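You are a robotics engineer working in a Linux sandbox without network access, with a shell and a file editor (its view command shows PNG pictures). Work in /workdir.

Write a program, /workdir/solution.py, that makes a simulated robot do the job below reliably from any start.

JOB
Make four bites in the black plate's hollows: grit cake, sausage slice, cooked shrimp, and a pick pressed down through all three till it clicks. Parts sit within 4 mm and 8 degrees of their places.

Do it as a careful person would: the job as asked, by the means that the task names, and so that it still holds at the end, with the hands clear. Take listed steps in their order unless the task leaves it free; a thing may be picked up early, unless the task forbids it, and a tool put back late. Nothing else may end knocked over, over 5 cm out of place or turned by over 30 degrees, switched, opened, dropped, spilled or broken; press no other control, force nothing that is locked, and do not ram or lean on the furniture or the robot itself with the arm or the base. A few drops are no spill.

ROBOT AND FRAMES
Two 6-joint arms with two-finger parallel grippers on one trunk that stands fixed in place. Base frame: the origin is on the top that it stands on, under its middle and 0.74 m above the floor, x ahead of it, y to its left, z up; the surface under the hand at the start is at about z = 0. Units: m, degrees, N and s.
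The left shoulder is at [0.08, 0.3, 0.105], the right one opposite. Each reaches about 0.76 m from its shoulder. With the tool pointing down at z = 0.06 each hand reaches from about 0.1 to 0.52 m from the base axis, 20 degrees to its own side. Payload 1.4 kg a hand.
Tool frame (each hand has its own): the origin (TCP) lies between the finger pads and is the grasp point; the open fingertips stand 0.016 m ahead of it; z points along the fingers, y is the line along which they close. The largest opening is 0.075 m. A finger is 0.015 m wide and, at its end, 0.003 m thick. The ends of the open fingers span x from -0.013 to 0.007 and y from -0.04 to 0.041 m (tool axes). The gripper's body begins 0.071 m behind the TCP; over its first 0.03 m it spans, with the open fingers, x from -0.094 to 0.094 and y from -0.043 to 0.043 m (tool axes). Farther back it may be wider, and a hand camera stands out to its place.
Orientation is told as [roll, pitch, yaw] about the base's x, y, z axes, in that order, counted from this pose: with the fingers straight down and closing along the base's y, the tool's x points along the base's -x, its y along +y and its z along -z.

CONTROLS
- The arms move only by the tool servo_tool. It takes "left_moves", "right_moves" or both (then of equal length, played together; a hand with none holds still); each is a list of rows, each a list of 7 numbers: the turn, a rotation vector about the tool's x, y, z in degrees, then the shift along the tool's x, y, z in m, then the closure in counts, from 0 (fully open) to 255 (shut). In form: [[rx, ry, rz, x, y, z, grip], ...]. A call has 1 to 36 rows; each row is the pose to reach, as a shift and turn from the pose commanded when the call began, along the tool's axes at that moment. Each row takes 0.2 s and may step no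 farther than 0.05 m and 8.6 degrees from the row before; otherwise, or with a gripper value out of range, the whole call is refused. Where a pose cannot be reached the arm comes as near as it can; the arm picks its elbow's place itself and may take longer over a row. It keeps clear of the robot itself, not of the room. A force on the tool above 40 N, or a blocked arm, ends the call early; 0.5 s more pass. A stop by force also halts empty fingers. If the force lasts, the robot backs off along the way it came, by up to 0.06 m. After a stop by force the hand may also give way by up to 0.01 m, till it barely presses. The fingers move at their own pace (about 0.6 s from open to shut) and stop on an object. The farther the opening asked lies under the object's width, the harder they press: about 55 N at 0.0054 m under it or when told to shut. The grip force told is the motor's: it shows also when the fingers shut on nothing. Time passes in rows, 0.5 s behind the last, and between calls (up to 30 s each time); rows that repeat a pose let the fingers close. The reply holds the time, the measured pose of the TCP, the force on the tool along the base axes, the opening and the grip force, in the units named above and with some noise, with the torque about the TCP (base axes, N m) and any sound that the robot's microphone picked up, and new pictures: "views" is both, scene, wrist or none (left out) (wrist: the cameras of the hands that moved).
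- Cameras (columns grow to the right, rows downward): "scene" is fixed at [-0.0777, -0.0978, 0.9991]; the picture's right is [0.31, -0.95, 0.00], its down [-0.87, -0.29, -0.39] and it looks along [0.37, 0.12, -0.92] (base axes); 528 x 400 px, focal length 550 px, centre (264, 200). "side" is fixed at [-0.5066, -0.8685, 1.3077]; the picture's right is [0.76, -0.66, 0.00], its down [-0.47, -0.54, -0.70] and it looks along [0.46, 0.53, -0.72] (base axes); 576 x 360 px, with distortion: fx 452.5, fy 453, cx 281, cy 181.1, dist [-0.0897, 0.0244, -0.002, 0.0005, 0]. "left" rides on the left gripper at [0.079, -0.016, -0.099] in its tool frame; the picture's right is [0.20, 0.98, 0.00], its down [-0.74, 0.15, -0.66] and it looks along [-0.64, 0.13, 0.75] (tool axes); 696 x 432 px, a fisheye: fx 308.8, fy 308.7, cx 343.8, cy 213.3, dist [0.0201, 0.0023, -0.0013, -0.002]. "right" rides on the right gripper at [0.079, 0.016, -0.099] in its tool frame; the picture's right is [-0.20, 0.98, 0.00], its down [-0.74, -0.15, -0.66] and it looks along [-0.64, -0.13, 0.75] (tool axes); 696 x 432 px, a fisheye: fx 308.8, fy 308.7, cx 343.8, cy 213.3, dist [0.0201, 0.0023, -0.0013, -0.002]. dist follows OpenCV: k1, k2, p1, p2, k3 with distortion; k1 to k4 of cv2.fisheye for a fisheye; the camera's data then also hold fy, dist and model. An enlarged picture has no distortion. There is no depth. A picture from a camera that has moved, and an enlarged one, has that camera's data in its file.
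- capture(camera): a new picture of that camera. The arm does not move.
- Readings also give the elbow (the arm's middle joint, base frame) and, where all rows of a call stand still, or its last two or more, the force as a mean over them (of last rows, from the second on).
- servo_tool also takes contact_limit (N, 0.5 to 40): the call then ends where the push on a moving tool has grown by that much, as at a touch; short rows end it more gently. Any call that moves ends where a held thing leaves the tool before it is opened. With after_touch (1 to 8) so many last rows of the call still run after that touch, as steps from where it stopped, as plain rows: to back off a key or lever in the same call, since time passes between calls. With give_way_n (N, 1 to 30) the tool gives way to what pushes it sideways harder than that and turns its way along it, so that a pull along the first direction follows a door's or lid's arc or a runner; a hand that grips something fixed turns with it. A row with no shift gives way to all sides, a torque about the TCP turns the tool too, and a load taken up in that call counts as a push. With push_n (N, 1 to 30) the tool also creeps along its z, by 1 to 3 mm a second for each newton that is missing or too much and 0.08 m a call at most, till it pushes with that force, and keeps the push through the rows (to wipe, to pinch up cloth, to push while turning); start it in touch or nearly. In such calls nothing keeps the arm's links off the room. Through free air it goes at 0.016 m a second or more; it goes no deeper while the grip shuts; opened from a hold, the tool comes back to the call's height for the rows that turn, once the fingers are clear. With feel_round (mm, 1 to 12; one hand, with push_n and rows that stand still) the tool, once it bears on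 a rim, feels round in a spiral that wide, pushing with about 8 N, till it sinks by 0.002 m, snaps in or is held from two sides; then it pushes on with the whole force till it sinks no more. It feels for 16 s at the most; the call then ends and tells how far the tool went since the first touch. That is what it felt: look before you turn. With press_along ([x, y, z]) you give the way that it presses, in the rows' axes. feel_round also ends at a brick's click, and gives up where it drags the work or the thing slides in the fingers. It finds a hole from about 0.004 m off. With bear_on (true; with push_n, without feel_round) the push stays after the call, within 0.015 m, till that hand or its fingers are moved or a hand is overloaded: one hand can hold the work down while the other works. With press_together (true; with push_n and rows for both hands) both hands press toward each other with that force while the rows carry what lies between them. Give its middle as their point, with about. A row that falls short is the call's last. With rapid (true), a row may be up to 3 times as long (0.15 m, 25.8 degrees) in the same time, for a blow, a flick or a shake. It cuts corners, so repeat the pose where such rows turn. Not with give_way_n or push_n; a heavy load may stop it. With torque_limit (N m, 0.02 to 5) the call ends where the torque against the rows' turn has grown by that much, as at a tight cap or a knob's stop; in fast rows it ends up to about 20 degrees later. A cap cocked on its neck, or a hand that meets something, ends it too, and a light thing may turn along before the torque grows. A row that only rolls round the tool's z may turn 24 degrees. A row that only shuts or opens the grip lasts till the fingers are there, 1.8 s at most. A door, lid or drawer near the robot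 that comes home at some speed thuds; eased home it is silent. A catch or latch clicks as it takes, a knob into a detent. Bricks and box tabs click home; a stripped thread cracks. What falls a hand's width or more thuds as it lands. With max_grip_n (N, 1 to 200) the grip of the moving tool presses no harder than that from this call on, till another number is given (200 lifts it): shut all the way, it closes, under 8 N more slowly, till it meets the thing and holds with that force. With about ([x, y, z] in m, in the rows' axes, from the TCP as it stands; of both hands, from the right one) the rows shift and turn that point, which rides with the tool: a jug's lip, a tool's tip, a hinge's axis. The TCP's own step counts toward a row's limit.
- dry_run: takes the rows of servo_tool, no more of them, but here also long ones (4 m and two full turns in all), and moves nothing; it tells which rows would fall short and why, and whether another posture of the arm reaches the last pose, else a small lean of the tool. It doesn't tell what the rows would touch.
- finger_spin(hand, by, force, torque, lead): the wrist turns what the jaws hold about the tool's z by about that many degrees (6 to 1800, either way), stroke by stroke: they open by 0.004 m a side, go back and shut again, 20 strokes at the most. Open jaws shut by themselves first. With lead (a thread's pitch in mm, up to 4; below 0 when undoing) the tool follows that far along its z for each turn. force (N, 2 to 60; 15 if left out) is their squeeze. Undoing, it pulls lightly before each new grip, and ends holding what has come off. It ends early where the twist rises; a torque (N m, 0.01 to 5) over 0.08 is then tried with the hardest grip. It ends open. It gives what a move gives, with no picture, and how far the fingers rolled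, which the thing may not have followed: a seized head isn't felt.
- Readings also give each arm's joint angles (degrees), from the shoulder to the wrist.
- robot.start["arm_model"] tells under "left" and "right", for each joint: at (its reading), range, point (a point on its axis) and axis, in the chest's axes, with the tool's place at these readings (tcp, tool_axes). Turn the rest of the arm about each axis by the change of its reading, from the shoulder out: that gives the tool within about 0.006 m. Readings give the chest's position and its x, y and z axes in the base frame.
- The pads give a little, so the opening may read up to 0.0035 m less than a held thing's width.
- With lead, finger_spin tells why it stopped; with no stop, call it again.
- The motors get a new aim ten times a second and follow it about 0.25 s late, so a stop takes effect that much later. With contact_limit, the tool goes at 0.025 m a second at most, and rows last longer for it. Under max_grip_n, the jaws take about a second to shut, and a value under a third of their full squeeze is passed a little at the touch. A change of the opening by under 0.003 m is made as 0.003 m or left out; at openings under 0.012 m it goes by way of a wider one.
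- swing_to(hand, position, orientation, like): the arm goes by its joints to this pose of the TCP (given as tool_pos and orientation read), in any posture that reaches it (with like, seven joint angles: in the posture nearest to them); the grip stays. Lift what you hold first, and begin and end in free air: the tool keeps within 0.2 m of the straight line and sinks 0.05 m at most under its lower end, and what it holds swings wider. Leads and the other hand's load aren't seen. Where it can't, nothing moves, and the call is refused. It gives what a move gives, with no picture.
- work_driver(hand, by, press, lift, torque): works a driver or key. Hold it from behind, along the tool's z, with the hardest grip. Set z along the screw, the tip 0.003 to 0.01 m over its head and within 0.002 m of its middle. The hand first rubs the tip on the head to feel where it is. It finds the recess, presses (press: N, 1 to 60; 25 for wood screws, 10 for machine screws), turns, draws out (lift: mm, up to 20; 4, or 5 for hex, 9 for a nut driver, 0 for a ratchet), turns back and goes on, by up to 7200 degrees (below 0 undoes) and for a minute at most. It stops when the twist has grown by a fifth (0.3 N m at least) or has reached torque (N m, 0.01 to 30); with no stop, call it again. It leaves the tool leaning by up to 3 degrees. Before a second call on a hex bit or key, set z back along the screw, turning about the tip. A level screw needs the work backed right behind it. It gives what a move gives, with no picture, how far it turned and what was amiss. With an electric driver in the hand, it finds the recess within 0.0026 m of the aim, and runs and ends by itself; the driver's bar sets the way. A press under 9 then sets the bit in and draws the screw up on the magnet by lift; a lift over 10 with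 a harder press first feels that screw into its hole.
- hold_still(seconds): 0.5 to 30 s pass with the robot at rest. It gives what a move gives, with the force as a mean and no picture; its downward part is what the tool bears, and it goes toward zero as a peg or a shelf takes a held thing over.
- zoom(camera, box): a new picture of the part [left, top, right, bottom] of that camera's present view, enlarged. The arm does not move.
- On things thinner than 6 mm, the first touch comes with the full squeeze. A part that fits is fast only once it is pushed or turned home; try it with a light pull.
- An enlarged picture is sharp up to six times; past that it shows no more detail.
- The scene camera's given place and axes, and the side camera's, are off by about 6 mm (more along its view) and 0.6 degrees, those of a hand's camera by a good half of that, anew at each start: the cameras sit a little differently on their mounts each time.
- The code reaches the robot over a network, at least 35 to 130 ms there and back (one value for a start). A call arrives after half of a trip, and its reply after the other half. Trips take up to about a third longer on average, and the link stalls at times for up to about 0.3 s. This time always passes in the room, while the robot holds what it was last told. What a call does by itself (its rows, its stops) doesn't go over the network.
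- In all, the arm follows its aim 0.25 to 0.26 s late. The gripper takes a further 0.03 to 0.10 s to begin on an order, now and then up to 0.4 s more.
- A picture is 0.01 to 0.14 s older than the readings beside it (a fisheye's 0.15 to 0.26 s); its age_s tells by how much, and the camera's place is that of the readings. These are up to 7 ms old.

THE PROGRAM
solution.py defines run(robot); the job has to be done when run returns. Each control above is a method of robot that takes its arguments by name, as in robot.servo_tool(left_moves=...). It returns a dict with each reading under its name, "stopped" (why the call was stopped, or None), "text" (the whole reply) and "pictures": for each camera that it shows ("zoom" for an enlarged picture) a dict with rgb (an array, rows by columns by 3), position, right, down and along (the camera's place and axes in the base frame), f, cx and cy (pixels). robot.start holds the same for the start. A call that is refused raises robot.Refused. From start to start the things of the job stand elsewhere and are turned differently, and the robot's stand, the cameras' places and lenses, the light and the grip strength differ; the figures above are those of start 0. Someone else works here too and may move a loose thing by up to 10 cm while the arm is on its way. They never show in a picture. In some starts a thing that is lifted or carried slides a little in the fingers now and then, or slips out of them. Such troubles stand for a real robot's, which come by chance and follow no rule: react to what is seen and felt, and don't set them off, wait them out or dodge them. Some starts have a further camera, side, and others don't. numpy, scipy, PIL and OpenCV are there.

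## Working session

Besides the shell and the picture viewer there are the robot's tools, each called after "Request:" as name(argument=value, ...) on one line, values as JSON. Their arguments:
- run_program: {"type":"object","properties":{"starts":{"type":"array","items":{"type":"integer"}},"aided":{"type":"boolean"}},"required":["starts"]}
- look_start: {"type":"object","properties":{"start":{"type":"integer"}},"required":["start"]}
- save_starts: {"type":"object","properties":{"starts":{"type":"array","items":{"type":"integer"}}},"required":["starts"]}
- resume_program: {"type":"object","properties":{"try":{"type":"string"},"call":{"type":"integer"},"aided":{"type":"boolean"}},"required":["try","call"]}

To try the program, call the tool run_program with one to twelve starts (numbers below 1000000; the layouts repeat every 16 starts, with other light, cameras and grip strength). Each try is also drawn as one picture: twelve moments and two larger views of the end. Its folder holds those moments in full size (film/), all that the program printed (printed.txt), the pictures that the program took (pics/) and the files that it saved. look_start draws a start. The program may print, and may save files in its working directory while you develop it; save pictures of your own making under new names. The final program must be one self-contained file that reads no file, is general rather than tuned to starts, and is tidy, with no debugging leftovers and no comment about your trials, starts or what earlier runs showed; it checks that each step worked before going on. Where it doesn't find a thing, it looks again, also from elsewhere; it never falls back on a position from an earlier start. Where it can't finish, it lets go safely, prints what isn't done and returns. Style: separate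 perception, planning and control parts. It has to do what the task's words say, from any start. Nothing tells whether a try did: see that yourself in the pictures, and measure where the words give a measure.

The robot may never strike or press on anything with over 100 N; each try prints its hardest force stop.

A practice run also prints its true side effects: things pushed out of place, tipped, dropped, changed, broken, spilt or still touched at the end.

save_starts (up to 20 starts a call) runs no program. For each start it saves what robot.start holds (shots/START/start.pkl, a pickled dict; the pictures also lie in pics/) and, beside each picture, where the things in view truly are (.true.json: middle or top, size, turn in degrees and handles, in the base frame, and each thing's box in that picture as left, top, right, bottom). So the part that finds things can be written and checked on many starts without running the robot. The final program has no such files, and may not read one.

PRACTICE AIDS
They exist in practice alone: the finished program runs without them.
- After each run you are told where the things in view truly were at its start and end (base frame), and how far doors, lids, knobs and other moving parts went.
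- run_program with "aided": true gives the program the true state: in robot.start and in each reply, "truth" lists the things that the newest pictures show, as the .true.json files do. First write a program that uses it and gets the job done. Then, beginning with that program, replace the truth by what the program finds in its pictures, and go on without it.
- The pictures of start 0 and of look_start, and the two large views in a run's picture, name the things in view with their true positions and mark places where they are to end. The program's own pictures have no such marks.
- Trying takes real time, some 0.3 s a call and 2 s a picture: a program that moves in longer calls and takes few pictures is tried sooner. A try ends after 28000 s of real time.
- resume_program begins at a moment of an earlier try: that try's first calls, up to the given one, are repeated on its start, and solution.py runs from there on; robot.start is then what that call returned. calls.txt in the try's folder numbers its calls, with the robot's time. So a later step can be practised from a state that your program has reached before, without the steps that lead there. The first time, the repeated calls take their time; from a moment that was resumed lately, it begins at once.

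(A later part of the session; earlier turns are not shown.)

```bash
cd /workdir && cat src/a_geometry.py src/a2_things.py src/b1_view.py src/b0_shapes.py
```

```text
"""Builds four shrimp and grit bites on the black plate.

The file has four parts: geometry (poses, sizes), perception (pictures to poses), planning (grasps
and routes) and control (the arms and the steps of the job). Lengths are in metres and angles in
radians. A pose is a 4 x 4 matrix; a part's pose lies in the middle of its underside.
"""
import contextlib
import copy
import itertools
import re
from collections import Counter, namedtuple
from dataclasses import dataclass

import cv2
import numpy as np
from scipy.ndimage import gaussian_filter1d
from scipy.optimize import least_squares, linear_sum_assignment
from scipy.sparse.csgraph import dijkstra
from scipy.spatial.transform import Rotation

# ======================================================================================== geometry

DEG = np.pi / 180
UP = np.array([0.0, 0.0, 1.0])


def unit(vectors):
    return vectors / (np.linalg.norm(vectors, axis=-1, keepdims=True) + 1e-12)


def turn(vector):
    """Rotation matrices for rotation vectors."""
    vector = np.array(vector, float)
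    return Rotation.from_rotvec(vector.reshape(-1, 3)).as_matrix().reshape(vector.shape + (3,))


def turn_vector(matrix):
    """Rotation vectors for rotation matrices or poses."""
    matrix = np.array(matrix[..., :3, :3])
    return Rotation.from_matrix(matrix.reshape(-1, 3, 3)).as_rotvec().reshape(matrix.shape[:-1])


def unwound(vectors):
    """A series of rotation vectors that goes on past a half turn without a jump."""
    series = [np.zeros(3)]
    for vector in vectors:
        series.append(min(vector, vector - 2 * np.pi * unit(vector), key=lambda other: np.linalg.norm(other - series[-1])))
    return np.array(series[1:])


def frame(position=(0, 0, 0), axes=np.eye(3)):
    position, axes = np.asarray(position, float), np.asarray(axes, float)
    pose = np.zeros(np.broadcast_shapes(position.shape[:-1], axes.shape[:-2]) + (4, 4))
    pose[..., :3, :3], pose[..., :3, 3], pose[..., 3, 3] = axes, position, 1
    return pose


def level(position, yaw=0.0):
    """An upright pose."""
    return frame(position, turn(np.multiply.outer(yaw, UP)))


def inverse(pose):
    return np.linalg.inv(pose)


def origin(pose):
    return pose[..., :3, 3]


def heading(pose):
    return np.arctan2(pose[..., 1, 0] - pose[..., 0, 1], pose[..., 0, 0] + pose[..., 1, 1])


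def tilt(pose):
    return np.arccos(np.clip(pose[..., 2, 2], -1, 1))


def apply(pose, points):
    return np.asarray(points, float) @ np.swapaxes(pose[..., :3, :3], -1, -2) + (
        origin(pose)[..., None, :] if pose.ndim > 2 else origin(pose))


def shifted(pose, shift):
    return frame(origin(pose) + shift, pose[..., :3, :3])


def nudged(pose, step):
    """The pose shifted by step[:3] and turned about its origin by step[3:], both in base axes."""
    return frame(origin(pose) + step[..., :3], turn(step[..., 3:]) @ pose[..., :3, :3])


def difference(pose, other):
    """The step that nudges other to pose."""
    spin = turn_vector(pose[..., :3, :3] @ np.swapaxes(other[..., :3, :3], -1, -2))
    return np.concatenate([origin(pose) - origin(other), spin], -1)


def apart(pose, other):
    """Distance as seen from above."""
    return np.linalg.norm((origin(pose) - origin(other))[..., :2], axis=-1)


def wrap(angle):
    return (angle + np.pi) % (2 * np.pi) - np.pi


def ring(radius, height, count=48):
    angles = np.arange(count) * 2 * np.pi / count
    return np.column_stack([radius * np.cos(angles), radius * np.sin(angles), np.full(count, height)])


@dataclass(frozen=True)
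class Kind:
    name: str
    radius: float
    height: float
    seat: float  # the height of its underside in a finished bite
    width: float  # the grip's opening on it
    force: float  # of the grip, in N
    clearance: float  # of the fingertips over its underside
    lift: float  # how far it goes straight up and down
    lean: float  # of the hand, where there is a choice


CAKE = Kind("grit cake", 0.026, 0.020, 0.007, 0.048, 3.0, 0.0075, 0.045, 5 * DEG)
SAUSAGE = Kind("sausage slice", 0.021, 0.010, 0.027, 0.039, 2.5, 0.0025, 0.045, 5 * DEG)
SHRIMP = Kind("shrimp", 0.022, 0.015, 0.037, 0.039, 2.5, 0.002, 0.045, 5 * DEG)
PICK = Kind("pick", 0.007, 0.078, 0.011, 0.013, 40.0, 0.059, 0.056, 15 * DEG)
KINDS = (CAKE, SAUSAGE, SHRIMP, PICK)

# The recipe card's steps: which part goes into which hollows, counted from the left.
STEPS = [(CAKE, (0, 1, 2, 3)), *[(kind, hollows) for hollows in ((0,), (1, 2, 3)) for kind in KINDS[1:]]]
SHRIMP_MIDDLE, SHRIMP_WIDTH = np.array([0.0008, 0.0019, 0]), 0.041  # between fingers that just touch it
SHRIMP_TURN = 119 * DEG  # of its open side from the plate's x, as the card draws it

PLATE_SIZE = np.array([0.324, 0.092, 0.012])
PLATE_CORNER = 0.0203
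HOLLOWS = np.array([[x, 0, 0] for x in (-0.117, -0.039, 0.039, 0.117)])  # the plate's x points to the robot's right
HOLLOW_RADIUS = 0.0295
HOLE_RADIUS = 0.0033
TRAY_FLOOR, HOLDER_FLOOR = 0.004, 0.005
STANDS = {SHRIMP: (0.05, 0.001), PICK: (0.032, 0.03)}  # radius and height of the piece of tray or holder under one part
PICK_HEAD = 0.069  # its middle, from the tip
CARD_WIDTH, CARD_LENGTH, CARD_LEAN = 0.42, 0.297, 32 * DEG
WALL_BEHIND_CARD = 0.19

FULL_OPENING = 0.075
FINGERS_DOWN = np.diag([-1.0, 1.0, -1.0])
PAD_POINT = np.array([-0.001, 0, 0.012])  # in tool axes; it meets a held part's axis


@dataclass(eq=False)
class Part:
    kind: Kind
    pose: np.ndarray
    score: float = 0.0


# ====================================================================================== perception

def camera_pose(picture):
    axes = np.column_stack([picture["right"], picture["down"], picture["along"]])
    return frame(picture["position"], turn(turn_vector(axes)))


def blur(image, sigma):
    return cv2.GaussianBlur(image, (0, 0), sigma)


def ramp(values, low, high):
    return np.clip((values - low) / (high - low), 0, 1)


def sample(image, pixels, outside=np.nan):
    """The image's values at pixel positions of any shape."""
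    columns, rows = np.nan_to_num(pixels, nan=-9).astype(np.float32).reshape(-1, pixels.shape[-2], 2).transpose(2, 0, 1)
    values = cv2.remap(image, columns, rows, cv2.INTER_LINEAR, borderValue=(outside,) * 4)
    return values.reshape(pixels.shape[:-1] + image.shape[2:])


class View:
    """A picture and the pose of its camera."""

    def __init__(self, picture, pose=None, on_hand=False):
        self.rgb = picture["rgb"].astype(np.float32)
        self.pose = camera_pose(picture) if pose is None else pose
        self.focal = np.array([picture["f"], picture.get("fy", picture["f"])])
        self.centre = np.array([picture["cx"], picture["cy"]]) - 0.5
        self.fisheye = picture["dist"] if picture.get("model") == "fisheye" else None
        self.hidden = np.zeros(self.rgb.shape[:2], np.uint8)
        if self.fisheye is not None:
            self.hidden[:] = 1
            cv2.circle(self.hidden, np.int32(self.centre).tolist(), int(0.475 * self.rgb.shape[1]), 0, -1)
        if on_hand:
            self.hidden[int(self.centre[1] + 0.34 * self.focal[1]):] = 1
        self.colours = np.where(self.hidden[..., None], np.nan, hues(blur(self.rgb, 0.8)))

    def without(self, pieces, margin=3):
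        """The same view with what these pieces cover left out."""
        view = copy.copy(self)
        view.hidden = self.hidden | self.covering(pieces, margin)
        view.colours = np.where(view.hidden[..., None], np.nan, self.colours)
        return view

    def project(self, points):
        local = apply(inverse(self.pose), points)
        if self.fisheye is None:
            return local[..., :2] / np.maximum(local[..., 2:], 1e-3) * self.focal + self.centre
        aside = np.linalg.norm(local[..., :2], axis=-1, keepdims=True) + 1e-12
        angle = np.minimum(np.arctan2(aside, local[..., 2:]), 1.5)
        return local[..., :2] / aside * angle * np.polyval([*self.fisheye[::-1], 1], angle ** 2) * self.focal + self.centre

    def scale(self, point):
        """Pixels to a metre at this point."""
        return self.focal[0] / np.linalg.norm(point - origin(self.pose))

    def covering(self, pieces, margin=0):
        """A mask of convex pieces, each given by points."""
        mask = np.zeros_like(self.hidden)
        for piece in pieces:
            hull = cv2.convexHull(np.int32(self.project(piece).clip(-2000, 3000) * 8))
            cv2.fillConvexPoly(mask, hull, 1, shift=3)
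        return cv2.dilate(mask, cv2.getStructuringElement(cv2.MORPH_ELLIPSE, (2 * margin + 1,) * 2))


def hues(rgb):
    """Redness, yellowness and lightness, on a scale that shadows only shift in lightness."""
    red, green, blue = np.log(np.maximum(rgb, 0) + 4).transpose(2, 0, 1)
    return np.dstack([red - green, green - blue, np.log(rgb.mean(2).clip(0) + 4)])


class TopView:
    """A level plane of a view as seen from straight above, in colours that count from the table's."""

    STEP = 0.0015
    CORNER, SIZE = np.array([-0.2, -0.75]), (600, 1000)

    def __init__(self, view, height, table=None):
        self.view, self.height = view, height
        rows, columns = np.mgrid[:self.SIZE[1], :self.SIZE[0]]
        self.points = self.place(np.dstack([columns, rows]))
        pixels = view.project(self.points)
        steep = (origin(view.pose) - self.points)[..., 2] > 0.3 * np.linalg.norm(origin(view.pose) - self.points, axis=-1)
        self.seen = steep & (sample(view.hidden, pixels, 1) == 0)
        colours = hues(sample(blur(view.rgb, 0.5), pixels, 0))
        middle = self.seen & (abs(self.points[..., 0] - 0.25) < 0.25)
        self.table = np.median(colours[middle], axis=0) if table is None else table
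        self.red, self.yellow, self.light = ((colours - self.table) * self.seen[..., None]).transpose(2, 0, 1)

    def place(self, cells):
        return np.concatenate([self.CORNER + self.STEP * cells, np.full(cells.shape[:-1] + (1,), self.height)], -1)

    @classmethod
    def cells(cls, points):
        return (points[..., :2] - cls.CORNER) / cls.STEP

    def bare(self):
        """Where the table itself shows."""
        odd = (abs(self.red) > 0.12) | (abs(self.yellow) > 0.14) | (self.light < -1.1)
        return self.seen & (cv2.morphologyEx(np.uint8(odd), cv2.MORPH_OPEN, np.ones((5, 5))) == 0)

    def response(self, image, reach, inside, outside, yaw=0.0, shrink=1):
        """Everywhere, the image's mean over a pattern's inside less that over its outside; both test x and y."""
        step = self.STEP * shrink
        y, x = np.mgrid[-int(reach / step):int(reach / step) + 1, -int(reach / step):int(reach / step) + 1] * step
        x, y = x * np.cos(yaw) + y * np.sin(yaw), y * np.cos(yaw) - x * np.sin(yaw)
        kernel = inside(x, y) / inside(x, y).sum() - outside(x, y) / outside(x, y).sum()
        small = cv2.resize(image.astype(np.float32), None, fx=1 / shrink, fy=1 / shrink, interpolation=cv2.INTER_AREA)
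        return cv2.resize(cv2.filter2D(small, -1, kernel, borderType=cv2.BORDER_CONSTANT), self.SIZE)

    def disc_response(self, image, inside, outside):
        """The same for two rings, each given by its inner and outer radius."""
        def band(low, high):
            return lambda x, y: (np.hypot(x, y) >= low) & (np.hypot(x, y) <= high)
        return self.response(image, max(*inside, *outside), band(*inside), band(*outside))

    def peaks(self, scores, least, spacing, yaws=(0.0,)):
        """Poses and scores of the local maxima, best first; scores holds one layer for each yaw."""
        best = np.max(scores, axis=0) * self.seen
        found = []
        while best.max() > least and len(found) < 12:
            row, column = np.unravel_index(best.argmax(), best.shape)
            yaw = yaws[np.argmax([layer[row, column] for layer in scores])]
            found.append((level(self.points[row, column], yaw), float(best[row, column])))
            cv2.circle(best, (int(column), int(row)), int(spacing / self.STEP), 0, -1)
        return found


class Shape:
    """A thing as convex pieces, each given by points, and the rims of its dark holes.

    colour weighs redness, yellowness and lightness so that the thing, or each piece, stands out by about 1.
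    Only the part of the outline within the span of heights is looked for.
    """

    def __init__(self, pieces, colour, step, rims=(), span=(-1, 1)):
        self.pieces, self.step, self.rims, self.span = pieces, step, rims, span
        self.colours = np.broadcast_to(colour, (len(pieces), 3))

    def edges(self, view, pose):
        """Points on its edges in its own frame, the outward normals in the picture and the colour inside."""
        eye = origin(inverse(pose) @ view.pose)
        ahead = np.vstack(self.pieces).mean(0) - eye
        aside = np.cross(ahead, np.eye(3)[abs(ahead).argmin()])
        axes = np.array([aside, np.cross(ahead, aside), ahead])

        def flat(points):
            local = (points - eye) @ unit(axes).T
            return local[:, :2] / local[:, 2:]

        hulls = [piece[cv2.convexHull(np.float32(flat(piece) * 1e3), returnPoints=False)[:, 0]] for piece in self.pieces]
        walks = [self.walk(hull) for hull in hulls]
        points, tangents = np.concatenate(walks, axis=1)
        colours = np.repeat(self.colours, [len(walk[0]) for walk in walks], axis=0)
        free, spots = (points[:, 2] > self.span[0]) & (points[:, 2] < self.span[1]), flat(points)
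        for hull in map(flat, hulls):
            sides, offsets = np.roll(hull, -1, 0) - hull, spots[:, None] - hull
            depth = (sides[:, 0] * offsets[..., 1] - sides[:, 1] * offsets[..., 0]) / np.linalg.norm(sides, axis=1)
            free &= depth.min(1) < 1e-5
        points, tangents, colours = points[free], tangents[free], colours[free]
        for rim, least, most in self.rims:
            outward = unit(rim - rim.mean(0))
            facing = np.sum(outward * unit(eye - rim), axis=1)
            shown = (facing > least) & (facing < most)
            points, tangents = np.vstack([points, rim[shown]]), np.vstack([tangents, np.cross(outward[shown], UP)])
        along = view.project(apply(pose, points + 1e-4 * tangents)) - view.project(apply(pose, points))
        normals = unit(along[:, ::-1] * [1, -1])
        return points, normals, np.vstack([colours, np.tile(DARK, (len(points) - len(colours), 1))])

    def walk(self, corners):
        """Evenly spaced points round a closed line, and its direction at each."""
        sides = np.roll(corners, -1, 0) - corners
        lengths = np.linalg.norm(sides, axis=1)
        marks = np.arange(self.step / 2, lengths.sum(), self.step)
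        side = np.searchsorted(np.cumsum(lengths), marks)
        tangents = sides[side] / lengths[side, None]
        return corners[side] + (marks - np.cumsum(lengths)[side] + lengths[side])[:, None] * tangents, tangents

    def squashed(self, direction, share):
        """The same, only that share as wide in one direction."""
        shape = copy.copy(self)
        shape.pieces = [piece - (1 - share) * np.outer((piece - SHRIMP_MIDDLE) @ direction, direction) for piece in self.pieces]
        return shape

    def solid(self, pose):
        return [apply(pose, piece) for piece in self.pieces]


def lathe(profile, squash=1.0):
    """Points on a round body, from pairs of radius and height."""
    return np.vstack([ring(*pair) for pair in profile]) * [1, squash, 1]


def ball(x, y, z, radius):
    return lathe([(radius * np.cos(angle), radius * np.sin(angle)) for angle in np.linspace(-70, 70, 8) * DEG])[::3] + [x, y, z]


def plate_body():
    half = PLATE_SIZE[:2] / 2 - PLATE_CORNER
    body = lathe([(PLATE_CORNER, 0), (PLATE_CORNER, 0.011), (PLATE_CORNER - 0.001, PLATE_SIZE[2])])
    return np.vstack([body + [x * half[0], y * half[1], 0] for x in (-1, 1) for y in (-1, 1)])


def fingers(opening):
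    """Both fingers in the tool's frame."""
    finger = FINGER + [0, opening / 2, 0]
    return Shape([piece * [1, side, 1] for piece in (finger[:7], finger[4:]) for side in (-1, 1)], DARK, 0.001)


DARK = np.array([0, 0, -4.0])
FINGER = 1e-3 * np.array([
    [5.4, 0, 15.8], [5.6, 2.8, 16.6], [-5.1, 0, 15.9], [-17.8, 0, 1.8], [5.9, 7.7, -11.4], [5.5, 0.8, -10.9],
    [-29.5, 0.9, -10.4], [6.2, 22.3, -46.9], [3, 26.7, -53.2], [-52.8, 1.8, -46.8], [5.6, 3.7, -55.9], [-25.5, 29, -66]])
# A shrimp is a row of balls (x, y, z, radius) round its curl, which opens towards x, and a flat tail fan.
SHRIMP_BALLS = 1e-3 * np.array([
    [10.3, 10.0, 7.4, 7.3], [4.9, 13.0, 7.2, 8.2], [-1.0, 13.5, 7.0, 8.6], [-6.2, 11.8, 6.8, 8.9], [-10.4, 8.7, 6.6, 8.3],
    [-12.9, 4.3, 6.4, 7.7], [-13.8, -0.6, 6.1, 7.1], [-12.8, -5.6, 5.5, 6.4], [-9.9, -9.8, 5.0, 5.7], [-5.5, -12.8, 4.5, 5.0],
    [-0.2, -13.9, 3.9, 4.2], [5.4, -12.7, 3.4, 3.4]])
SHRIMP_FAN = 1e-3 * np.array([[7.4, -17.9, 2.2], [9.2, -9.4, 2.1], [20.6, -9.3, 2.1], [21, -15.6, 2.7], [18.8, -19.9, 2.8], [13.6, -25, 2]])

CARD_SHAPE = Shape([np.array([[up * np.sin(CARD_LEAN), side * CARD_WIDTH / 2, up * np.cos(CARD_LEAN)]
                              for up in (0, CARD_LENGTH) for side in (-1, 1)])], (-2, -4, 1), 0.005)
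PLATE_OUTLINE = Shape([plate_body()], (-3, -3, 0), 0.004)
PLATE_SHAPE = Shape([plate_body()], (-3, -3, 0), 0.003, [
    rim for hollow in HOLLOWS
    for rim in ((ring(0.0295, 0.012) + hollow, -0.15, 1), (ring(0.0279, 0.0107) + hollow, -1, -0.3))], (0.01, 1))
SHAPES = {
    CAKE: Shape([lathe([(0.025, 0), (0.0262, 0.003), (0.0262, 0.017), (0.025, 0.020)])], (-1, 4, 0), 0.0015, [(ring(HOLE_RADIUS, CAKE.height), -1, 1)]),
    SAUSAGE: Shape([lathe([(0.021, 0.0088), (0.0205, 0.010)])], (3, 0, 0), 0.0015, [(ring(HOLE_RADIUS, SAUSAGE.height), -1, 1)]),
    SHRIMP: Shape([np.vstack([ball(*first), ball(*second)]) for first, second in zip(SHRIMP_BALLS, SHRIMP_BALLS[1:])]
                  + [SHRIMP_FAN], (3, 2, 0), 0.0015),
    PICK: Shape([lathe([(0.004, 0.060), (0.007, 0.064), (0.007, 0.074), (0.004, 0.078)])], (2, 0, 0), 0.001),
}
SHRIMP_ON_SLICE = Shape(SHAPES[SHRIMP].pieces, (2, 0, 2), 0.0015)
PICK_SHAFT = lathe([(0.0004, 0), (0.002, 0.009), (0.002, 0.061)])
# The grip squashes the outline of a cake or slice, so only its hole counts while it is held.
HELD_SHAPES = {**SHAPES, PICK: Shape([*SHAPES[PICK].pieces, PICK_SHAFT], [(2, 0, 0), (-1, 2.5, 0)], 0.001, span=(-1, 0.067)),
               **{kind: Shape(SHAPES[kind].pieces, DARK, 0.01, SHAPES[kind].rims, (0, 0)) for kind in (CAKE, SAUSAGE)}}
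```

```bash
cd /workdir && cat src/b2_find.py src/b3_fit.py src/b4_calibrate.py src/b5_measure.py
```

```text
def rounded_box(x, y, half_length, half_width, corner):
    """Distance from a rectangle with rounded corners, negative inside."""
    return upright_distance(abs(x) - half_length + corner, abs(y) - half_width + corner) - corner


def find_plate(top):
    """The best match for the plate and its score."""
    grey = ramp(-top.yellow, 0.06, 0.15) * ramp(-top.light, -0.25, 0.0)

    def outline(x, y):
        return rounded_box(x, y, *PLATE_SIZE[:2] / 2, PLATE_CORNER)

    def between_hollows(x, y):
        return np.min([np.hypot(x - hollow[0], y) for hollow in HOLLOWS], axis=0) > HOLLOW_RADIUS

    yaws = np.arange(-180, 0, 3) * DEG
    scores = [top.response(grey * (1 + ramp(-top.light, 0.0, 0.3)) / 2, 0.19, lambda x, y: (outline(x, y) < 0) & between_hollows(x, y),
                           lambda x, y: abs(outline(x, y) - 0.008) < 0.008, yaw, 2) for yaw in yaws]
    pose, score = top.peaks(scores, -1, 0.1, yaws)[0]
    return shifted(pose, -top.height * UP), score


def find_card(top):
    """The middle of the recipe card's lower edge, with x towards the wall, and its score."""
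    white = ramp(-top.yellow, 0.04, 0.11) * ramp(top.light, -0.35, -0.15)

    def inside(x, y):
        return (x > 0) & (x < 0.13) & (abs(y) < CARD_WIDTH / 2) & ((x < 0.03) | (abs(y) < 0.04))

    def outside(x, y):
        return (x > -0.012) & (x < 0.03) & (abs(y) < CARD_WIDTH / 2 + 0.04) & ~inside(x, y)

    yaws = np.arange(-30, 31, 3) * DEG
    return top.peaks([top.response(white, 0.27, inside, outside, yaw, 2) for yaw in yaws], -1, 0.1, yaws)[0]


def shrimp_cover(x, y, grow=0.0):
    """Whether points of a shrimp's own frame lie under it."""
    discs = [*SHRIMP_BALLS, [*SHRIMP_FAN.mean(0), 0.0065]]
    return np.min([np.hypot(x - disc[0], y - disc[1]) - disc[3] for disc in discs], axis=0) < grow


def find_parts(view, table):
    """Everything that looks like a part, best first."""
    found = []

    def add(kind, top, foot, scores, least, yaws=(0.0,)):
        for pose, score in top.peaks(scores, least, 1.6 * kind.radius + 0.01, yaws):
            found.append(Part(kind, shifted(pose, (foot - top.height) * UP), score))

    for kind in (CAKE, SAUSAGE):
        top = TopView(view, kind.height, table)
        if kind is CAKE:
            looks = [ramp(top.yellow - top.red, 0.06, 0.18)]
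        else:
            looks = [ramp(top.red, 0.12, 0.3), ramp(np.hypot(top.red, top.yellow), 0.06, 0.16) * (top.yellow < top.red + 0.02)]
        disc = np.max([top.disc_response(look, kind.radius * np.array([0.3, 0.9]), kind.radius * np.array([1.15, 1.5]))
                       for look in looks], axis=0)
        hole = top.disc_response(top.light, (0.006, 0.011), (0, 0.0025))
        hole = cv2.dilate(ramp(hole, 0.05, 0.3), np.ones((5, 5)))
        add(kind, top, 0.0, [disc * (0.3 + 0.7 * hole)], 0.4)

    top = TopView(view, TRAY_FLOOR + 0.009, table)
    orange = ramp(top.red, 0.05, 0.25) * ramp(top.light, -0.9, -0.5)
    yaws = np.arange(0, 360, 12) * DEG
    add(SHRIMP, top, TRAY_FLOOR, [top.response(orange, 0.035, shrimp_cover, lambda x, y: ~shrimp_cover(x, y, 0.001) & shrimp_cover(x, y, 0.009), yaw)
                                  for yaw in yaws], 0.4, yaws)

    top = TopView(view, HOLDER_FLOOR + PICK_HEAD, table)
    head = top.disc_response(ramp(top.red, 0.45, 0.8), (0, 0.006), (0.013, 0.018))
    add(PICK, top, HOLDER_FLOOR, [head], 0.4)
    return sorted(found, key=lambda part: -part.score)


# A measured pose, how uncertain it is, and the share of the thing's edges that were met.
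Fit = namedtuple("Fit", "pose covariance support")


def find_edges(view, pixels, normals, colours, reach):
    """How far out along each normal the thing's colour ends, and how plainly."""
    smooth = np.clip(reach / 8, 1.0, 2.0)
    offsets = np.arange(-reach - 2.5 * smooth, reach + 2.5 * smooth, 0.5)
    spots = pixels[:, None] + offsets[:, None] * normals[:, None]
    profiles = np.sum(sample(view.colours, spots) * colours[:, None], -1)
    steps = -gaussian_filter1d(profiles, 2 * smooth, order=1, truncate=2.5) * 6 * smooth
    best = np.argmax(np.nan_to_num(steps) * np.clip(1 - (offsets / (reach + 1)) ** 2 / 2, 0, 1) * (abs(offsets) <= reach), axis=1)
    each = np.arange(len(best))
    sharp = np.linalg.norm(gaussian_filter1d(sample(view.rgb, spots), 1.6, axis=1, order=1, truncate=2.5), axis=-1)
    peak = np.argmax(np.nan_to_num(sharp) * (abs(offsets - offsets[best, None]) <= 1.5), axis=1).clip(1, len(offsets) - 2)
    before, top, after = (sharp[each, peak + index] for index in (-1, 0, 1))
    between = np.clip(0.25 * (after - before) / np.maximum(2 * top - before - after, 1e-6), -0.25, 0.25)
    return offsets[peak] + between, np.nan_to_num(steps[each, best] + 0 * between)


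def search(view, shape, pose, reach, turns=(0.0,)):
    """The pose, shifted within its level plane and turned, at which the shape's edges match best; and the match."""
    step = max(reach / 16, 0.001)
    marks = np.arange(-reach, reach + step / 2, step)
    shifts = np.array([(x, y, 0) for x in marks for y in marks if np.hypot(x, y) <= reach + step / 2])
    gap = max(0.7 * step * view.scale(origin(pose)), 2.0)
    best = -np.inf, pose
    for angle in turns:
        turned = nudged(pose, np.r_[0, 0, 0, angle * UP])
        points, normals, colours = (values[::2] for values in shape.edges(view, turned))
        pixels = view.project(apply(turned, points) + shifts[:, None])
        steps = np.sum((sample(view.colours, pixels - gap * normals) - sample(view.colours, pixels + gap * normals)) * colours, -1)
        matches = np.nansum(np.tanh(1.5 * steps), axis=1) / (np.isfinite(steps).sum(1) + 0.25 * len(points))
        if matches.max() > best[0]:
            best = matches.max(), shifted(turned, shifts[matches.argmax()])
    return best[1], best[0]


def refine(view, shape, pose, doubt, reaches=(10, 6, 4, 3, 3), expected=None):
    """Fits the shape's edges to the picture's; doubt is the covariance of the expected pose."""
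    expected, known = pose if expected is None else expected, np.linalg.inv(doubt)
    for reach in reaches:
        points, normals, colours = shape.edges(view, pose)
        pixels = view.project(apply(pose, points))
        offsets, strengths = find_edges(view, pixels, normals, colours, reach)
        met = strengths > 0.25
        moved = view.project(apply(nudged(pose, 1e-5 * np.eye(6)), points))
        motion = np.sum((moved - pixels) * normals, -1).T[met] / 1e-5
        noise, step = max(reach / 4, 1.0), np.zeros(6)
        for scale in (4, 2, 1, 1, 1):
            trust = 1 / (1 + ((offsets[met] - motion @ step) / (scale * noise)) ** 2) / (2 * noise) ** 2
            information = motion.T @ (motion * trust[:, None]) + known
            step = np.linalg.solve(information, motion.T @ (trust * offsets[met]) + known @ difference(expected, pose))
        pose = nudged(pose, step)
    in_view = np.isfinite(sample(view.colours, pixels[:, None] + [[-5], [5]] * normals[:, None])).all((1, 2))
    support = np.sum(in_view[met] & (abs(offsets[met] - motion @ step) < 2.5)) / (in_view.sum() + min(0.1 * len(points), 12))
    return Fit(pose, np.linalg.inv(information), support)


def best_fit(fits):
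    return max(fits, key=lambda fit: fit.support)


def spread(sideways, upright, tilt_by, turn_by):
    """A pose's covariance, from lengths and degrees."""
    return np.diag([sideways, sideways, upright, tilt_by * DEG, tilt_by * DEG, turn_by * DEG]) ** 2


# What is usual for an arm's errors and how far they stray: joint offsets, its foot's shift and tilt, its camera's turn.
USUAL_ERRORS = np.r_[np.array([0, 0.1, 0.4, 0, 0, 0]) * DEG, 0, 0, -0.001, 0, -DEG, 0, np.zeros(3)]
ERROR_SPREAD = np.r_[np.array([0.4, 0.35, 0.35, 2.5, 1.5, 3]) * DEG, 0.012, 0.003, 0.002, 0.15 * DEG, 0.35 * DEG, 1e-4,
                     np.full(3, 0.3 * DEG)]

Snapshot = namedtuple("Snapshot", "picture angles opening")


def hand_view(snapshot, kinematics, mount):
    """A hand camera's picture from where it truly was taken, less the fingers."""
    tool = kinematics.tool(snapshot.angles)
    return View(snapshot.picture, tool @ mount, on_hand=True).without(fingers(snapshot.opening).solid(tool), 4)


def find_mount(snapshots, mount):
    """The camera's pose in the tool's frame, from the open fingers as they stand out in all the pictures."""
    brightest = np.percentile([snapshot.picture["rgb"] for snapshot in snapshots], 85, axis=0)
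    view, shape = View({**snapshots[0].picture, "rgb": brightest}, mount, on_hand=True), fingers(snapshots[0].opening)
    starts = [search(view, shape, frame(depth * mount[:3, 2]), 0.012)[0] for depth in np.linspace(-0.018, 0.018, 7)]
    fit = best_fit(refine(view, shape, start, spread(0.006, 0.006, 0.3, 0.3), (20, 12, 8, 6, 4, 3, 3), np.eye(4)) for start in starts)
    return inverse(fit.pose) @ mount, fit.support


def calibrate(snapshots, kinematics, mount, plate, leeway):
    """Sets the arm's errors so that all its views agree on the plate, which lies within leeway of the given pose.

    Returns the camera's mount, the plate's pose and each view's misfit.
    """
    angles = np.array([snapshot.angles for snapshot in snapshots])
    usual, spreads = np.r_[USUAL_ERRORS, 0, 0, 0], np.r_[ERROR_SPREAD, leeway, leeway, leeway / 0.2]

    def model(errors):
        kinematics.set_errors(errors[:6], errors[6:12])
        return nudged(np.eye(4), np.r_[0, 0, 0, errors[12:15]]) @ mount, nudged(plate, np.r_[errors[15:17], 0, 0, 0, errors[17]])

    def misfits(errors):
        camera, pose = model(errors)
        return np.einsum("nij,nj->ni", weights, difference(kinematics.tool(angles) @ camera @ sightings, pose))

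    errors = usual
    for slack in (6, 2, 1):
        camera, pose = model(errors)
        views = [hand_view(snapshot, kinematics, camera) for snapshot in snapshots]
        if slack > 2:
            fits = [refine(view, PLATE_OUTLINE, search(view, PLATE_OUTLINE, pose, 0.05, np.arange(-6, 7, 3) * DEG)[0],
                           spread(0.02, 0.02, 3, 3), (40, 30, 20, 12, 8), pose) for view in views]
        else:
            fits = [refine(view, PLATE_SHAPE, pose, spread(0.004, 0.004, 1, 1), (8 * slack, 8, 5, 3, 3)) for view in views]
        sightings = np.array([inverse(view.pose) @ fit.pose for view, fit in zip(views, fits)])
        scatter = slack ** 2 * spread(0.0004, 0.0004, 0.12, 0.1)
        weights = np.array([np.linalg.cholesky(np.linalg.inv(fit.covariance + scatter)).T for fit in fits])
        errors = least_squares(lambda errors: np.r_[misfits(errors).ravel(), (errors - usual) / spreads], errors,
                               x_scale=spreads, loss="soft_l1", f_scale=2).x
    misfit = np.linalg.norm(misfits(errors), axis=1)
    return *model(errors), np.where([fit.support > 0.5 for fit in fits], misfit, np.inf)


SURE, VERY_SURE = 0.5, 0.75  # the share of its edges that must be met for a thing that is expected, and for a new one


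def trial_turns(kind):
    return np.arange(-24, 25, 8) * DEG if kind is SHRIMP else (0.0,)


def measure_part(view, part, reach, height_doubt=0.001):
    """A part that stands within reach of where it is expected. Its score is the share of its edges that were met."""
    shape = SHRIMP_ON_SLICE if part.kind is SHRIMP and origin(part.pose)[2] > 0.03 else SHAPES[part.kind]
    pose = search(view, shape, part.pose, reach, trial_turns(part.kind))[0]
    fit = refine(view, shape, pose, spread(0.01, height_doubt, 0.1, 20 if part.kind is SHRIMP else 0.01))
    return Part(part.kind, level(origin(fit.pose), heading(fit.pose)), fit.support)


def measure_held(view, part, tool, opening):
    """A part in the fingers, which may have slid and turned between the pads."""
    shape, across, upward = HELD_SHAPES[part.kind], tool[:3, 1], part.pose[:3, 2]
    if part.kind is SHRIMP:
        shape = shape.squashed(across @ part.pose[:3, :3], np.clip(opening / SHRIMP_WIDTH, 0.8, 1))
    axes = np.column_stack([np.cross(across, upward), across, upward])
    lever = apply(tool, PAD_POINT) - origin(part.pose)
    turns = np.array({SHRIMP: (0.5, 1, 6), PICK: (1.5, 4, 0.01)}.get(part.kind, (0.01,) * 3)) * DEG
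    freedom = np.block([[axes, np.cross(lever, axes.T).T], [0 * axes, axes]]) * [0.0007, 0.0007, 0.002, *turns]
    if part.kind is PICK:
        starts, reaches = shifted(part.pose, np.outer([0, -0.004, -0.008], upward)), (24, 16, 10, 6, 4, 3, 3)
    else:
        starts, reaches = [search(view, shape, part.pose, 0.01, trial_turns(part.kind))[0]], (10, 6, 4, 3, 3)
    fit = best_fit(refine(view, shape, start, freedom @ freedom.T, reaches, part.pose) for start in starts)
    return Part(part.kind, fit.pose, fit.support)


def measure_plate(view, plate):
    """The plate in a hand's view, near where it is expected."""
    pose = search(view, PLATE_SHAPE, plate, 0.012)[0]
    return refine(view, PLATE_SHAPE, pose, spread(0.004, 0.0015, 0.1, 1))


def solids(parts):
    return [piece for part in parts for piece in HELD_SHAPES[part.kind].solid(part.pose)]


def is_among(part, others):
    return any(apart(part.pose, other.pose) < 0.02 for other in others)
```

```bash
cd /workdir && cat src/c1_kinematics.py src/c2_room.py; cat dev/trace.py dev/log.py dev/build.sh
```

```text
# ======================================================================================== planning

HAND_WEIGHT = np.array([-0.03, 0, -0.1])  # where it acts, in tool axes
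SAG = np.array([0, 1.6, -0.7, 6.5, 9.8, 0]) * DEG  # of each joint, for a metre of that weight's lever


class Kinematics:
    """One arm. Its angles are azimuth, shoulder, elbow, wrist pitch, wrist yaw and roll.

    forward and inverse go by the maker's model, as the readings do; tool and solve add the arm's own errors.
    """

    def __init__(self, model, chest):
        moving = np.ptp(model["range"], axis=1) > 0
        points = np.array(model["point"])[moving] + chest
        axes = np.array(model["axis"])[moving]
        tool = frame(np.add(model["tcp"], chest), turn(turn_vector(np.transpose(model["tool_axes"]))))
        wrist = points[5] + axes[5] * ((points[4] - points[5]) @ axes[5])
        self.base = points[0] * [1, 1, 0]
        self.shoulder = np.linalg.norm((points[1] - self.base)[:2]), points[1, 2]
        self.links = np.linalg.norm(np.diff([*points[1:4], wrist], axis=0), axis=1)
        self.hand = tool[:3, :3].T @ (origin(tool) - wrist)
        self.set_errors(USUAL_ERRORS[:6], USUAL_ERRORS[6:12])
        angles = self.inverse(tool)
        signs = np.sign(np.sum(self.jacobian(angles)[3:].T * axes, axis=1))
        travel = (np.array(model["range"]).T - model["at"])[:, moving] * DEG
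        self.low, self.high = np.sort(angles + signs * travel, axis=0)

    @staticmethod
    def bearings(azimuth):
        cos, sin = np.cos(azimuth), np.sin(azimuth)
        return np.stack([cos, sin, 0 * cos], -1), np.stack([-sin, cos, 0 * cos], -1)

    def chain(self, angles):
        """The tool's pose, the joints (shoulder, elbow, forearm's end, wrist) and the wrist's outward side."""
        out, across = self.bearings(angles[..., 0])
        joints = [self.base + self.shoulder[0] * out + self.shoulder[1] * UP]
        for index, length in enumerate(self.links):
            pitch = angles[..., 1:index + 2].sum(-1, keepdims=True)
            along = np.sin(pitch) * out + np.cos(pitch) * UP
            joints.append(joints[-1] + length * along)
        normal = np.cos(pitch) * out - np.sin(pitch) * UP
        yaw, roll = angles[..., 4:5], angles[..., 5:6]
        z = np.cos(yaw) * along + np.sin(yaw) * across
        x = np.cos(roll) * normal - np.sin(roll) * np.cross(z, normal)
        axes = np.stack([x, np.cross(z, x), z], -1)
        return frame(joints[-1] + axes @ self.hand, axes), joints, -normal

    def forward(self, angles):
        return self.chain(angles)[0]

    def inverse(self, tool):
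        """The angles for tool poses; NaN where the arm is too short."""
        x, y, z = (tool[..., :3, index] for index in range(3))
        wrist = origin(tool) - tool[..., :3, :3] @ self.hand - self.base
        azimuth = np.arctan2(wrist[..., 1], wrist[..., 0])
        out, across = self.bearings(azimuth)
        pitch = np.arctan2(np.sum(z * out, -1), z[..., 2]) % (2 * np.pi)
        upper, fore, last = self.links
        reach = np.sum(wrist * out, -1) - last * np.sin(pitch) - self.shoulder[0]
        rise = wrist[..., 2] - last * np.cos(pitch) - self.shoulder[1]
        cosine = (reach ** 2 + rise ** 2 - upper ** 2 - fore ** 2) / (2 * upper * fore)
        elbow = np.arccos(np.where(abs(cosine) < 1, cosine, np.nan))
        shoulder = np.arctan2(reach, rise) - np.arctan2(fore * np.sin(elbow), upper + fore * cosine)
        normal = np.cos(pitch)[..., None] * out - np.sin(pitch)[..., None] * UP
        return np.stack([azimuth, shoulder, elbow, pitch - shoulder - elbow, np.arcsin(np.sum(z * across, -1)),
                         np.arctan2(np.sum(normal * y, -1), np.sum(normal * x, -1))], -1)

    def jacobian(self, angles):
        return difference(self.forward(angles + 1e-5 * np.eye(6)), self.forward(angles)).T / 1e-5

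    def set_errors(self, offsets, foot_step):
        self.offsets, self.stand = offsets, nudged(frame(self.base), foot_step) @ frame(-self.base)

    def sag(self, angles):
        tool, joints, outward = self.chain(angles)
        weight, across = origin(tool @ frame(HAND_WEIGHT)), self.bearings(angles[..., 0])[1]
        levers = [np.sum(np.cross(joint - weight, UP) * axis, -1) for joint, axis in zip(joints, [across] * 3 + [outward])]
        return SAG * np.stack([0 * levers[0], *levers, 0 * levers[0]], -1)

    def true(self, read):
        return read + self.offsets + self.sag(read)

    def tool(self, read):
        """Where the tool truly is at these readings."""
        return self.stand @ self.forward(self.true(read))

    def solve(self, tool):
        """The readings at which the tool is truly at this pose."""
        read = self.inverse(inverse(self.stand) @ tool) - self.offsets
        return read - self.sag(read)

    def margin(self, angles):
        """How far the nearest joint is from its end; negative out of reach."""
        return np.nan_to_num(np.minimum(angles - self.low, self.high - angles).min(-1), nan=-1.0)


Prism = namedtuple("Prism", "pose half corner")

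# Balls that stand in for the left hand: x, y, z in tool axes, radius, wanted clearance. A finger's y counts from its pad.
FINGER_BALLS = np.array([
    [0.004, 0.002, 0.014, 0.002, 0.002], [-0.005, 0.002, 0.014, 0.002, 0.002], [0.003, 0.004, 0.003, 0.004, 0.008],
    [-0.016, 0.004, 0.002, 0.004, 0.008], [0.0, 0.006, -0.018, 0.007, 0.015], [-0.03, 0.006, -0.02, 0.007, 0.015],
    [-0.005, 0.012, -0.04, 0.012, 0.02], [-0.028, 0.011, -0.04, 0.011, 0.02], [-0.05, 0.01, -0.04, 0.011, 0.02],
    [-0.01, 0.026, -0.065, 0.018, 0.025], [-0.044, 0.026, -0.065, 0.018, 0.025], [-0.078, 0.026, -0.065, 0.018, 0.025],
    [-0.078, 0.004, -0.064, 0.016, 0.025]])
BODY_BALLS = np.array([
    [-0.044, 0, -0.09, 0.048, 0.025], [-0.044, 0, -0.14, 0.035, 0.025], [-0.044, 0, -0.18, 0.04, 0.025],
    [0.015, 0, -0.115, 0.015, 0.025], [0.05, -0.005, -0.11, 0.016, 0.025], [0.088, -0.016, -0.108, 0.02, 0.025]])
CLUTTER_HEIGHT = 0.12
LEAST_ROOM = 0.2
JOINT_MARGIN = 3 * DEG


def block(pose, length, width, height, corner=0.0):
    """A box with rounded upright edges that stands on pose."""
    return Prism(pose @ frame([0, 0, height / 2]), np.array([length, width, height]) / 2, corner)


def post(pose, radius, height):
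    return block(pose, 2 * radius, 2 * radius, height, radius)


def upright_distance(flat, upright):
    return np.hypot(np.maximum(flat, 0), np.maximum(upright, 0)) + np.minimum(np.maximum(flat, upright), 0)


def robot_prisms(arms, own=None):
    """The mast, both arms' feet and, but for the one that moves, the arms as they are parked."""
    feet = [level(apply(arm.stand, arm.base) * [1, 1, 0]) for arm in arms]
    mast = level(np.mean([origin(foot) - arm.base for arm, foot in zip(arms, feet)], axis=0))
    prisms = [post(mast, 0.055, 0.05), post(mast, 0.04, 0.11), post(mast @ frame(axes=turn([0, -15 * DEG, 0])), 0.03, 0.8)]
    for arm, foot in zip(arms, feet):
        prisms += [block(foot, 0.072, 0.2, 0.006), post(foot, 0.04, 0.11)]
        if arm is not own:
            prisms += [post(shifted(foot, 0.05 * UP), 0.055, 0.1), post(shifted(foot, 0.15 * UP), 0.11, 0.3)]
    return prisms


def prism_distance(prisms, points):
    """From points to the nearest prism."""
    nearest = np.inf
    for pose, half, corner in prisms:
        beyond = abs(apply(inverse(pose), points)) - half
        flat = upright_distance(beyond[..., 0] + corner, beyond[..., 1] + corner) - corner
        nearest = np.minimum(nearest, upright_distance(flat, beyond[..., 2]))
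    return nearest


class Space:
    """What one arm must keep clear of.

    clutter is a top view of the distance to things that are no part of the job; shunned are postures that went badly.
    """

    def __init__(self, kinematics, prisms, clutter=None, shunned=()):
        self.kinematics, self.prisms, self.clutter, self.shunned = kinematics, prisms, clutter, shunned

    def balls(self, angles, opening, load):
        """Centres for each posture, radii and wanted clearances; then shoulder and elbow."""
        tool, joints, outward = self.kinematics.chain(self.kinematics.true(angles))
        finger = FINGER_BALLS + [0, opening / 2, 0, 0, 0]
        body = BODY_BALLS * [1, np.sign(self.kinematics.base[1]), 1, 1, 1]
        hand = np.vstack([finger, finger * [1, -1, 1, 1, 1], body, *load])
        _, elbow, fore, wrist = joints
        arm = np.stack([wrist + 0.062 * outward, fore, *np.linspace(fore, elbow, 5)[1:]], -2)
        sizes = np.vstack([hand[:, 3:], np.tile([0.043, 0.025], (arm.shape[-2], 1))])
        centres = apply(self.kinematics.stand, np.concatenate([apply(tool, hand[:, :3]), arm], -2))
        return centres, sizes[:, 0], sizes[:, 1], apply(self.kinematics.stand, joints[:2])

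    def rate(self, angles, opening, load=()):
        """For each posture the room at its tightest spot (1 is ample) and a cost for being near things."""
        room, cost = np.full(len(angles), -1.0), np.full(len(angles), np.inf)
        within = self.kinematics.margin(angles) > JOINT_MARGIN
        if within.any():
            centres, radii, wanted, (shoulder, elbow) = self.balls(angles[within], opening, load)
            distance = np.minimum(prism_distance(self.prisms, centres), centres[..., 2])
            upper, from_shoulder = (elbow - shoulder)[:, None], centres[:, :-4] - shoulder[:, None]
            share = np.clip(np.sum(from_shoulder * upper, -1) / np.sum(upper ** 2, -1), 0, 1)
            to_upper_arm = np.linalg.norm(from_shoulder - share[..., None] * upper, axis=-1) - 0.046
            distance[:, :-4] = np.minimum(distance[:, :-4], to_upper_arm)
            room[within] = ((distance - radii) / wanted).min(-1)
            cost[within] = 4 * np.clip(1 - room[within], 0, None) ** 2
            if self.clutter is not None:
                aside = sample(self.clutter, TopView.cells(centres), 1.0)
                free = upright_distance(aside, centres[..., 2] - CLUTTER_HEIGHT) - radii
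                cost[within] += np.clip((0.02 - free.min(-1)) / 0.05, 0, 2)
        return room, cost


def parked(kinematics):
    """The arm folded up high and turned to its own side."""
    return np.array([100 * np.sign(kinematics.base[1]), -20, 90, 70, 0, 0]) * DEG


def lookout(kinematics, azimuth):
    """A posture from which the hand's camera looks down on the table; azimuth counts towards the arm's own side."""
    side = np.sign(kinematics.base[1])
    return np.array([azimuth * side, -20 * DEG, 95 * DEG, 95 * DEG, 0, 90 * DEG * side])


def raised(kinematics, angles, height):
    """A posture with the tool higher up, leaning outward as far as the joints ask."""
    tool = kinematics.tool(angles)
    _, across = kinematics.bearings(angles[0])
    steps = np.array([np.r_[height * UP, -lean * DEG * across] for lean in range(0, 60, 5)])
    postures = kinematics.solve(nudged(tool, steps))
    return postures[kinematics.margin(postures) > 2 * JOINT_MARGIN][:1]


def plan_route(space, start, goal, opening, load, barred_leg):
    """Postures that lead from start to goal by straight lines in the joints, or None.

    barred_leg tells the first leg of a route that the robot itself would not allow, if any.
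    """
    kinematics = space.kinematics
    ends = np.array([start, goal])
    postures = [ends] + [raised(kinematics, end, height) for end in ends for height in (0.035, 0.07, 0.13)]
    postures += [[[azimuth, -15 * DEG, elbow * DEG, 70 * DEG, 0, roll]] for elbow in (85, 105)
                 for azimuth, roll in (*ends[:, [0, 5]], ends[:, [0, 5]].mean(0))]
    postures = np.vstack(postures)
    least = min(LEAST_ROOM, space.rate(ends, opening, load)[0].clip(-0.9).min() - 0.05)
    costs = np.zeros((len(postures),) * 2)
    for first, second in itertools.combinations(range(len(postures)), 2):
        span = np.linalg.norm((postures[second] - postures[first]) * [1, 1, 1, 0.6, 0.5, 0.4])
        line = np.linspace(postures[first], postures[second], 4 + int(span / 0.06))[1:-1]
        room, cost = space.rate(line, opening, load)
        if room.min() > least:
            costs[first, second] = 0.1 + span + cost.max() + cost.mean()
        if second == 1 and room.min() > 1 and cost.max() == 0 and barred_leg(ends) is None:
            return ends
    for _ in range(20):
        _, before = dijkstra(costs, directed=False, indices=1, return_predecessors=True)
        if before[0] < 0:
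            break
        route = [0]
        while route[-1] != 1:
            route.append(before[route[-1]])
        leg = barred_leg(postures[route])
        if leg is None:
            return postures[route]
        costs[tuple(sorted(route[leg:leg + 2]))] = 0
    return None


# ---- dev trace
_KN={'grit cake':CAKE,'sausage slice':SAUSAGE,'cooked shrimp':SHRIMP,'bamboo pick':PICK}
_U=np.array([1e3,1e3,1e3,1/DEG,1/DEG,1/DEG]);_G={}
def _f(x,n=1): return '['+' '.join('%.*f'%(n,v) for v in np.ravel(x))+']'
def P(*a):
    open('trace.txt','a').write('%d %.0f '%(_G['r'].n,_G['r'].clock)+' '.join(map(str,a))+'\n')
def _keep(tag,view,**k):
    LOG.append(dict(tag=tag,n=_G['r'].n,pose=view.pose,hidden=np.packbits(view.hidden),truth=_G['r'].truth,**k))
def _wrapf(name,after):
    f=globals()[name]
    def g(*a,**k):
        r=f(*a,**k);after(r,*a,**k);return r
    globals()[name]=g
def _wrapm(cls,name,after=None,before=None):
    f=getattr(cls,name)
    def g(*a,**k):
        if before: before(*a,**k)
        r=f(*a,**k)
        if after: after(r,*a,**k)
        return r
    setattr(cls,name,g)
def _true(kind,pose):
    """truth of the nearest such part relative to the true plate, in my plate frame; and mine"""
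    T=_G['r'].truth;W=_G['job'].world
    if not T or W.plate is None: return ''
    for t in T:
        if 'plate' in t['name']: _G['plate']=level([*t['centre'][:2],0],(t['yaw']%180-180)*DEG)
    C=[t for t in T if _KN.get(t['name']) is kind]
    if not C or 'plate' not in _G: return ''
    mine=inverse(W.plate)@pose;loc=[apply(inverse(_G['plate']),[*t['centre'][:2],t['foot_top_z'][0]]) for t in C];i=np.argmin([np.linalg.norm(l-origin(mine)) for l in loc])
    return 'vs true %s tilt %s'%(_f((origin(mine)-loc[i])*1e3),C[i].get('tilt'))+(' yaw %.0f'%(wrap(heading(mine)-C[i]['yaw']*DEG+heading(_G['plate']))/DEG) if kind is SHRIMP else '')
def _mp(r,view,part,reach,*a,**k):
    if reach==0.008 and r.score<0.6: return
    P('  measure',part.kind.name[:4],_f(origin(r.pose),3),'d',_f((difference(r.pose,part.pose)*_U)[[0,1,2,5]]),'sup %.2f'%r.score,'cand %.2f'%part.score,_true(r.kind,r.pose));_keep('part',view,kind=part.kind.name,prior=part.pose,reach=reach,result=r.pose,score=r.score)
def _mh(r,view,part,tool,opening):
    P('  held',part.kind.name[:4],'d(tool)',_f(difference(inverse(tool)@r.pose,inverse(tool)@part.pose)*_U),'sup %.2f'%r.score,'tilt %.1f'%(tilt(r.pose)/DEG),'grip %.1f'%max(a.squeeze for a in _G['job'].arms),_true(r.kind,r.pose));_keep('held',view,kind=part.kind.name,prior=part.pose,tool=tool,opening=opening,result=r.pose,score=r.score)
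def _ml(r,view,plate):
    P('  plate d',_f(difference(r.pose,plate)*_U),'sup %.2f'%r.support);_keep('plate',view,prior=plate,result=r.pose)
_wrapf('measure_part',_mp);_wrapf('measure_held',_mh);_wrapf('measure_plate',_ml)
_wrapf('calibrate',lambda r,s,K,m,p,l:P('calib',_f(r[2]),'plate d',_f(difference(r[1],p)*_U),'off',_f(K.offsets/DEG)))
_wrapm(Arm,'settle',lambda r,a,*b,**k:P('  settle',_f(r*_U),'calls',_G['r'].n-_G['n0']),lambda *a,**k:_G.update(n0=_G['r'].n))
def _fo(r,a,*b,**k):
    if _G.get('settling'): _G['hist'].append((_f((a.aim-a.angles)/DEG,2),_f((b[0][-1]-a.angles)/DEG,2),_f(a.way,0),_f(_G['r'].last[a.name+'_ft_force'])))
_wrapm(Arm,'follow',_fo)
def _se(r,a,*b,**k):
    _G['settling']=False
    if len(_G['hist'])>6:
        P('     angles',_f(a.angles/DEG,0))
        for h in _G['hist']: P('     aim-read %s goal-read %s way %s F %s'%h)
_wrapm(Arm,'settle',_se,lambda *a,**k:_G.update(settling=True,hist=[]))
_wrapm(Arm,'first_barred',lambda r,a,q:r is None or P('  BARRED',a.name,r,'of',len(q),_f(q[r]/DEG,0),'%.3f'%a.opening))
_wrapm(Arm,'snapshot',lambda r,a:a.calibrated or LOG.append(dict(tag='cal',n=_G['r'].n,arm=a.name,angles=r.angles,opening=r.opening,mount=a.mount,plate=_G['job'].world.plate)))
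_wrapm(Arm,'shut',lambda r,a,f:P('  shut %.4f %.1f N'%(a.opening,a.squeeze)))
_wrapm(Arm,'press',lambda r,a,t,f:P('  press',r,_f(difference(a.tool,t)*_U),'calls',_G['r'].n-_G['n0']),lambda a,t,f:(_G.update(n0=_G['r'].n),P('  before press',_f(difference(a.tool,t)*_U))))
_wrapm(Job,'choose',lambda m,*a:P('MOVE',m.part.kind.name,m.arm.name,_f(origin(m.part.pose),3),'->',m.hollow if m.spot is None else _f(origin(m.spot),3),'cost %.1f lean %.0f'%(m.cost,np.arccos(-m.grip[2,2])/DEG)))
def _sv(r,j):
    W=j.world;P('survey plate',_f(origin(W.plate),3),'%.1f'%(heading(W.plate)/DEG),'card',_f(origin(W.card),3),[sum(p.kind is k for p in W.loose) for k in KINDS],'spots',len(W.spots))
    cv2.imwrite('clutter%d.png'%_G['r'].n,np.uint8(np.clip(128+W.clutter*2000,0,255)).T[::-1,::-1])
_wrapm(Job,'survey',_sv)
def _ins(r,j,arm,part,h):
    if h is not None and len(j.world.bites[h])>KINDS.index(part.kind): p=j.world.bites[h][-1].pose;P('PLACED',part.kind.name,h,_f(origin(p)*1e3),'%.1f'%((heading(p)-SHRIMP_TURN)/DEG) if part.kind is SHRIMP else '')
    else: P('LEFT LOOSE',part.kind.name,h)
_wrapm(Job,'inspect',_ins)
_wrapm(Job,'__init__',lambda r,j,robot:(_G.update(job=j),LOG.append(dict(tag='start',n=0,start={k:v for k,v in robot.start.items() if k!='pictures'}))))
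_si=Setback.__init__
def _sb(s,m): _si(s,m);P(type(s).__name__.upper(),m)
Setback.__init__=_sb
_run=run
def run(robot):
    _G['r']=r=Spy(robot);t0=time.time()
    try: _run(r)
    except Exception: traceback.print_exc();P(traceback.format_exc())
    finally: save();print('calls',r.n,'clock',r.clock,'real %.0f cpu %.0f'%(time.time()-t0,time.process_time()))
MOST_SETBACKS=6


# ---- dev
import pickle, time, os, traceback
np.set_printoptions(suppress=True, linewidth=200, precision=3)
LOG = []
class Spy:
    def __init__(s, robot):
        s.r = robot; s.start = robot.start; s.Refused = robot.Refused; s.clock = 0; s.truth = robot.start.get('truth'); s.n = 0; s.last = robot.start
    def __getattr__(s, name):
        f = getattr(s.r, name)
        def call(**k):
            r = f(**k); s.n += 1; s.clock = r.get('clock', s.clock); s.last = r
            if r.get('truth'): s.truth = r['truth']
            x = [x for x in r['text'].split('\n') if not x.startswith(('left_', 'right_', 'chest', 'clock', 'taken')) and 'joints allow' not in x and 'times;' not in x and 'stops so far' not in x and not x.startswith('stopped in')]
            if (x or r['stopped']) and name != 'dry_run': print('  !!', s.n, s.clock, name, x, r['stopped'])
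            return r
        return call
def save(): pickle.dump(LOG, open('log.pkl', 'wb'))
#!/bin/bash
# usage: build.sh [tail files]
cd /workdir; cat src/a_geometry.py src/a2_things.py src/b1_view.py src/b0_shapes.py src/b[2-9]*.py src/c*.py src/d*.py "$@" > ${OUT:-solution.py}
```

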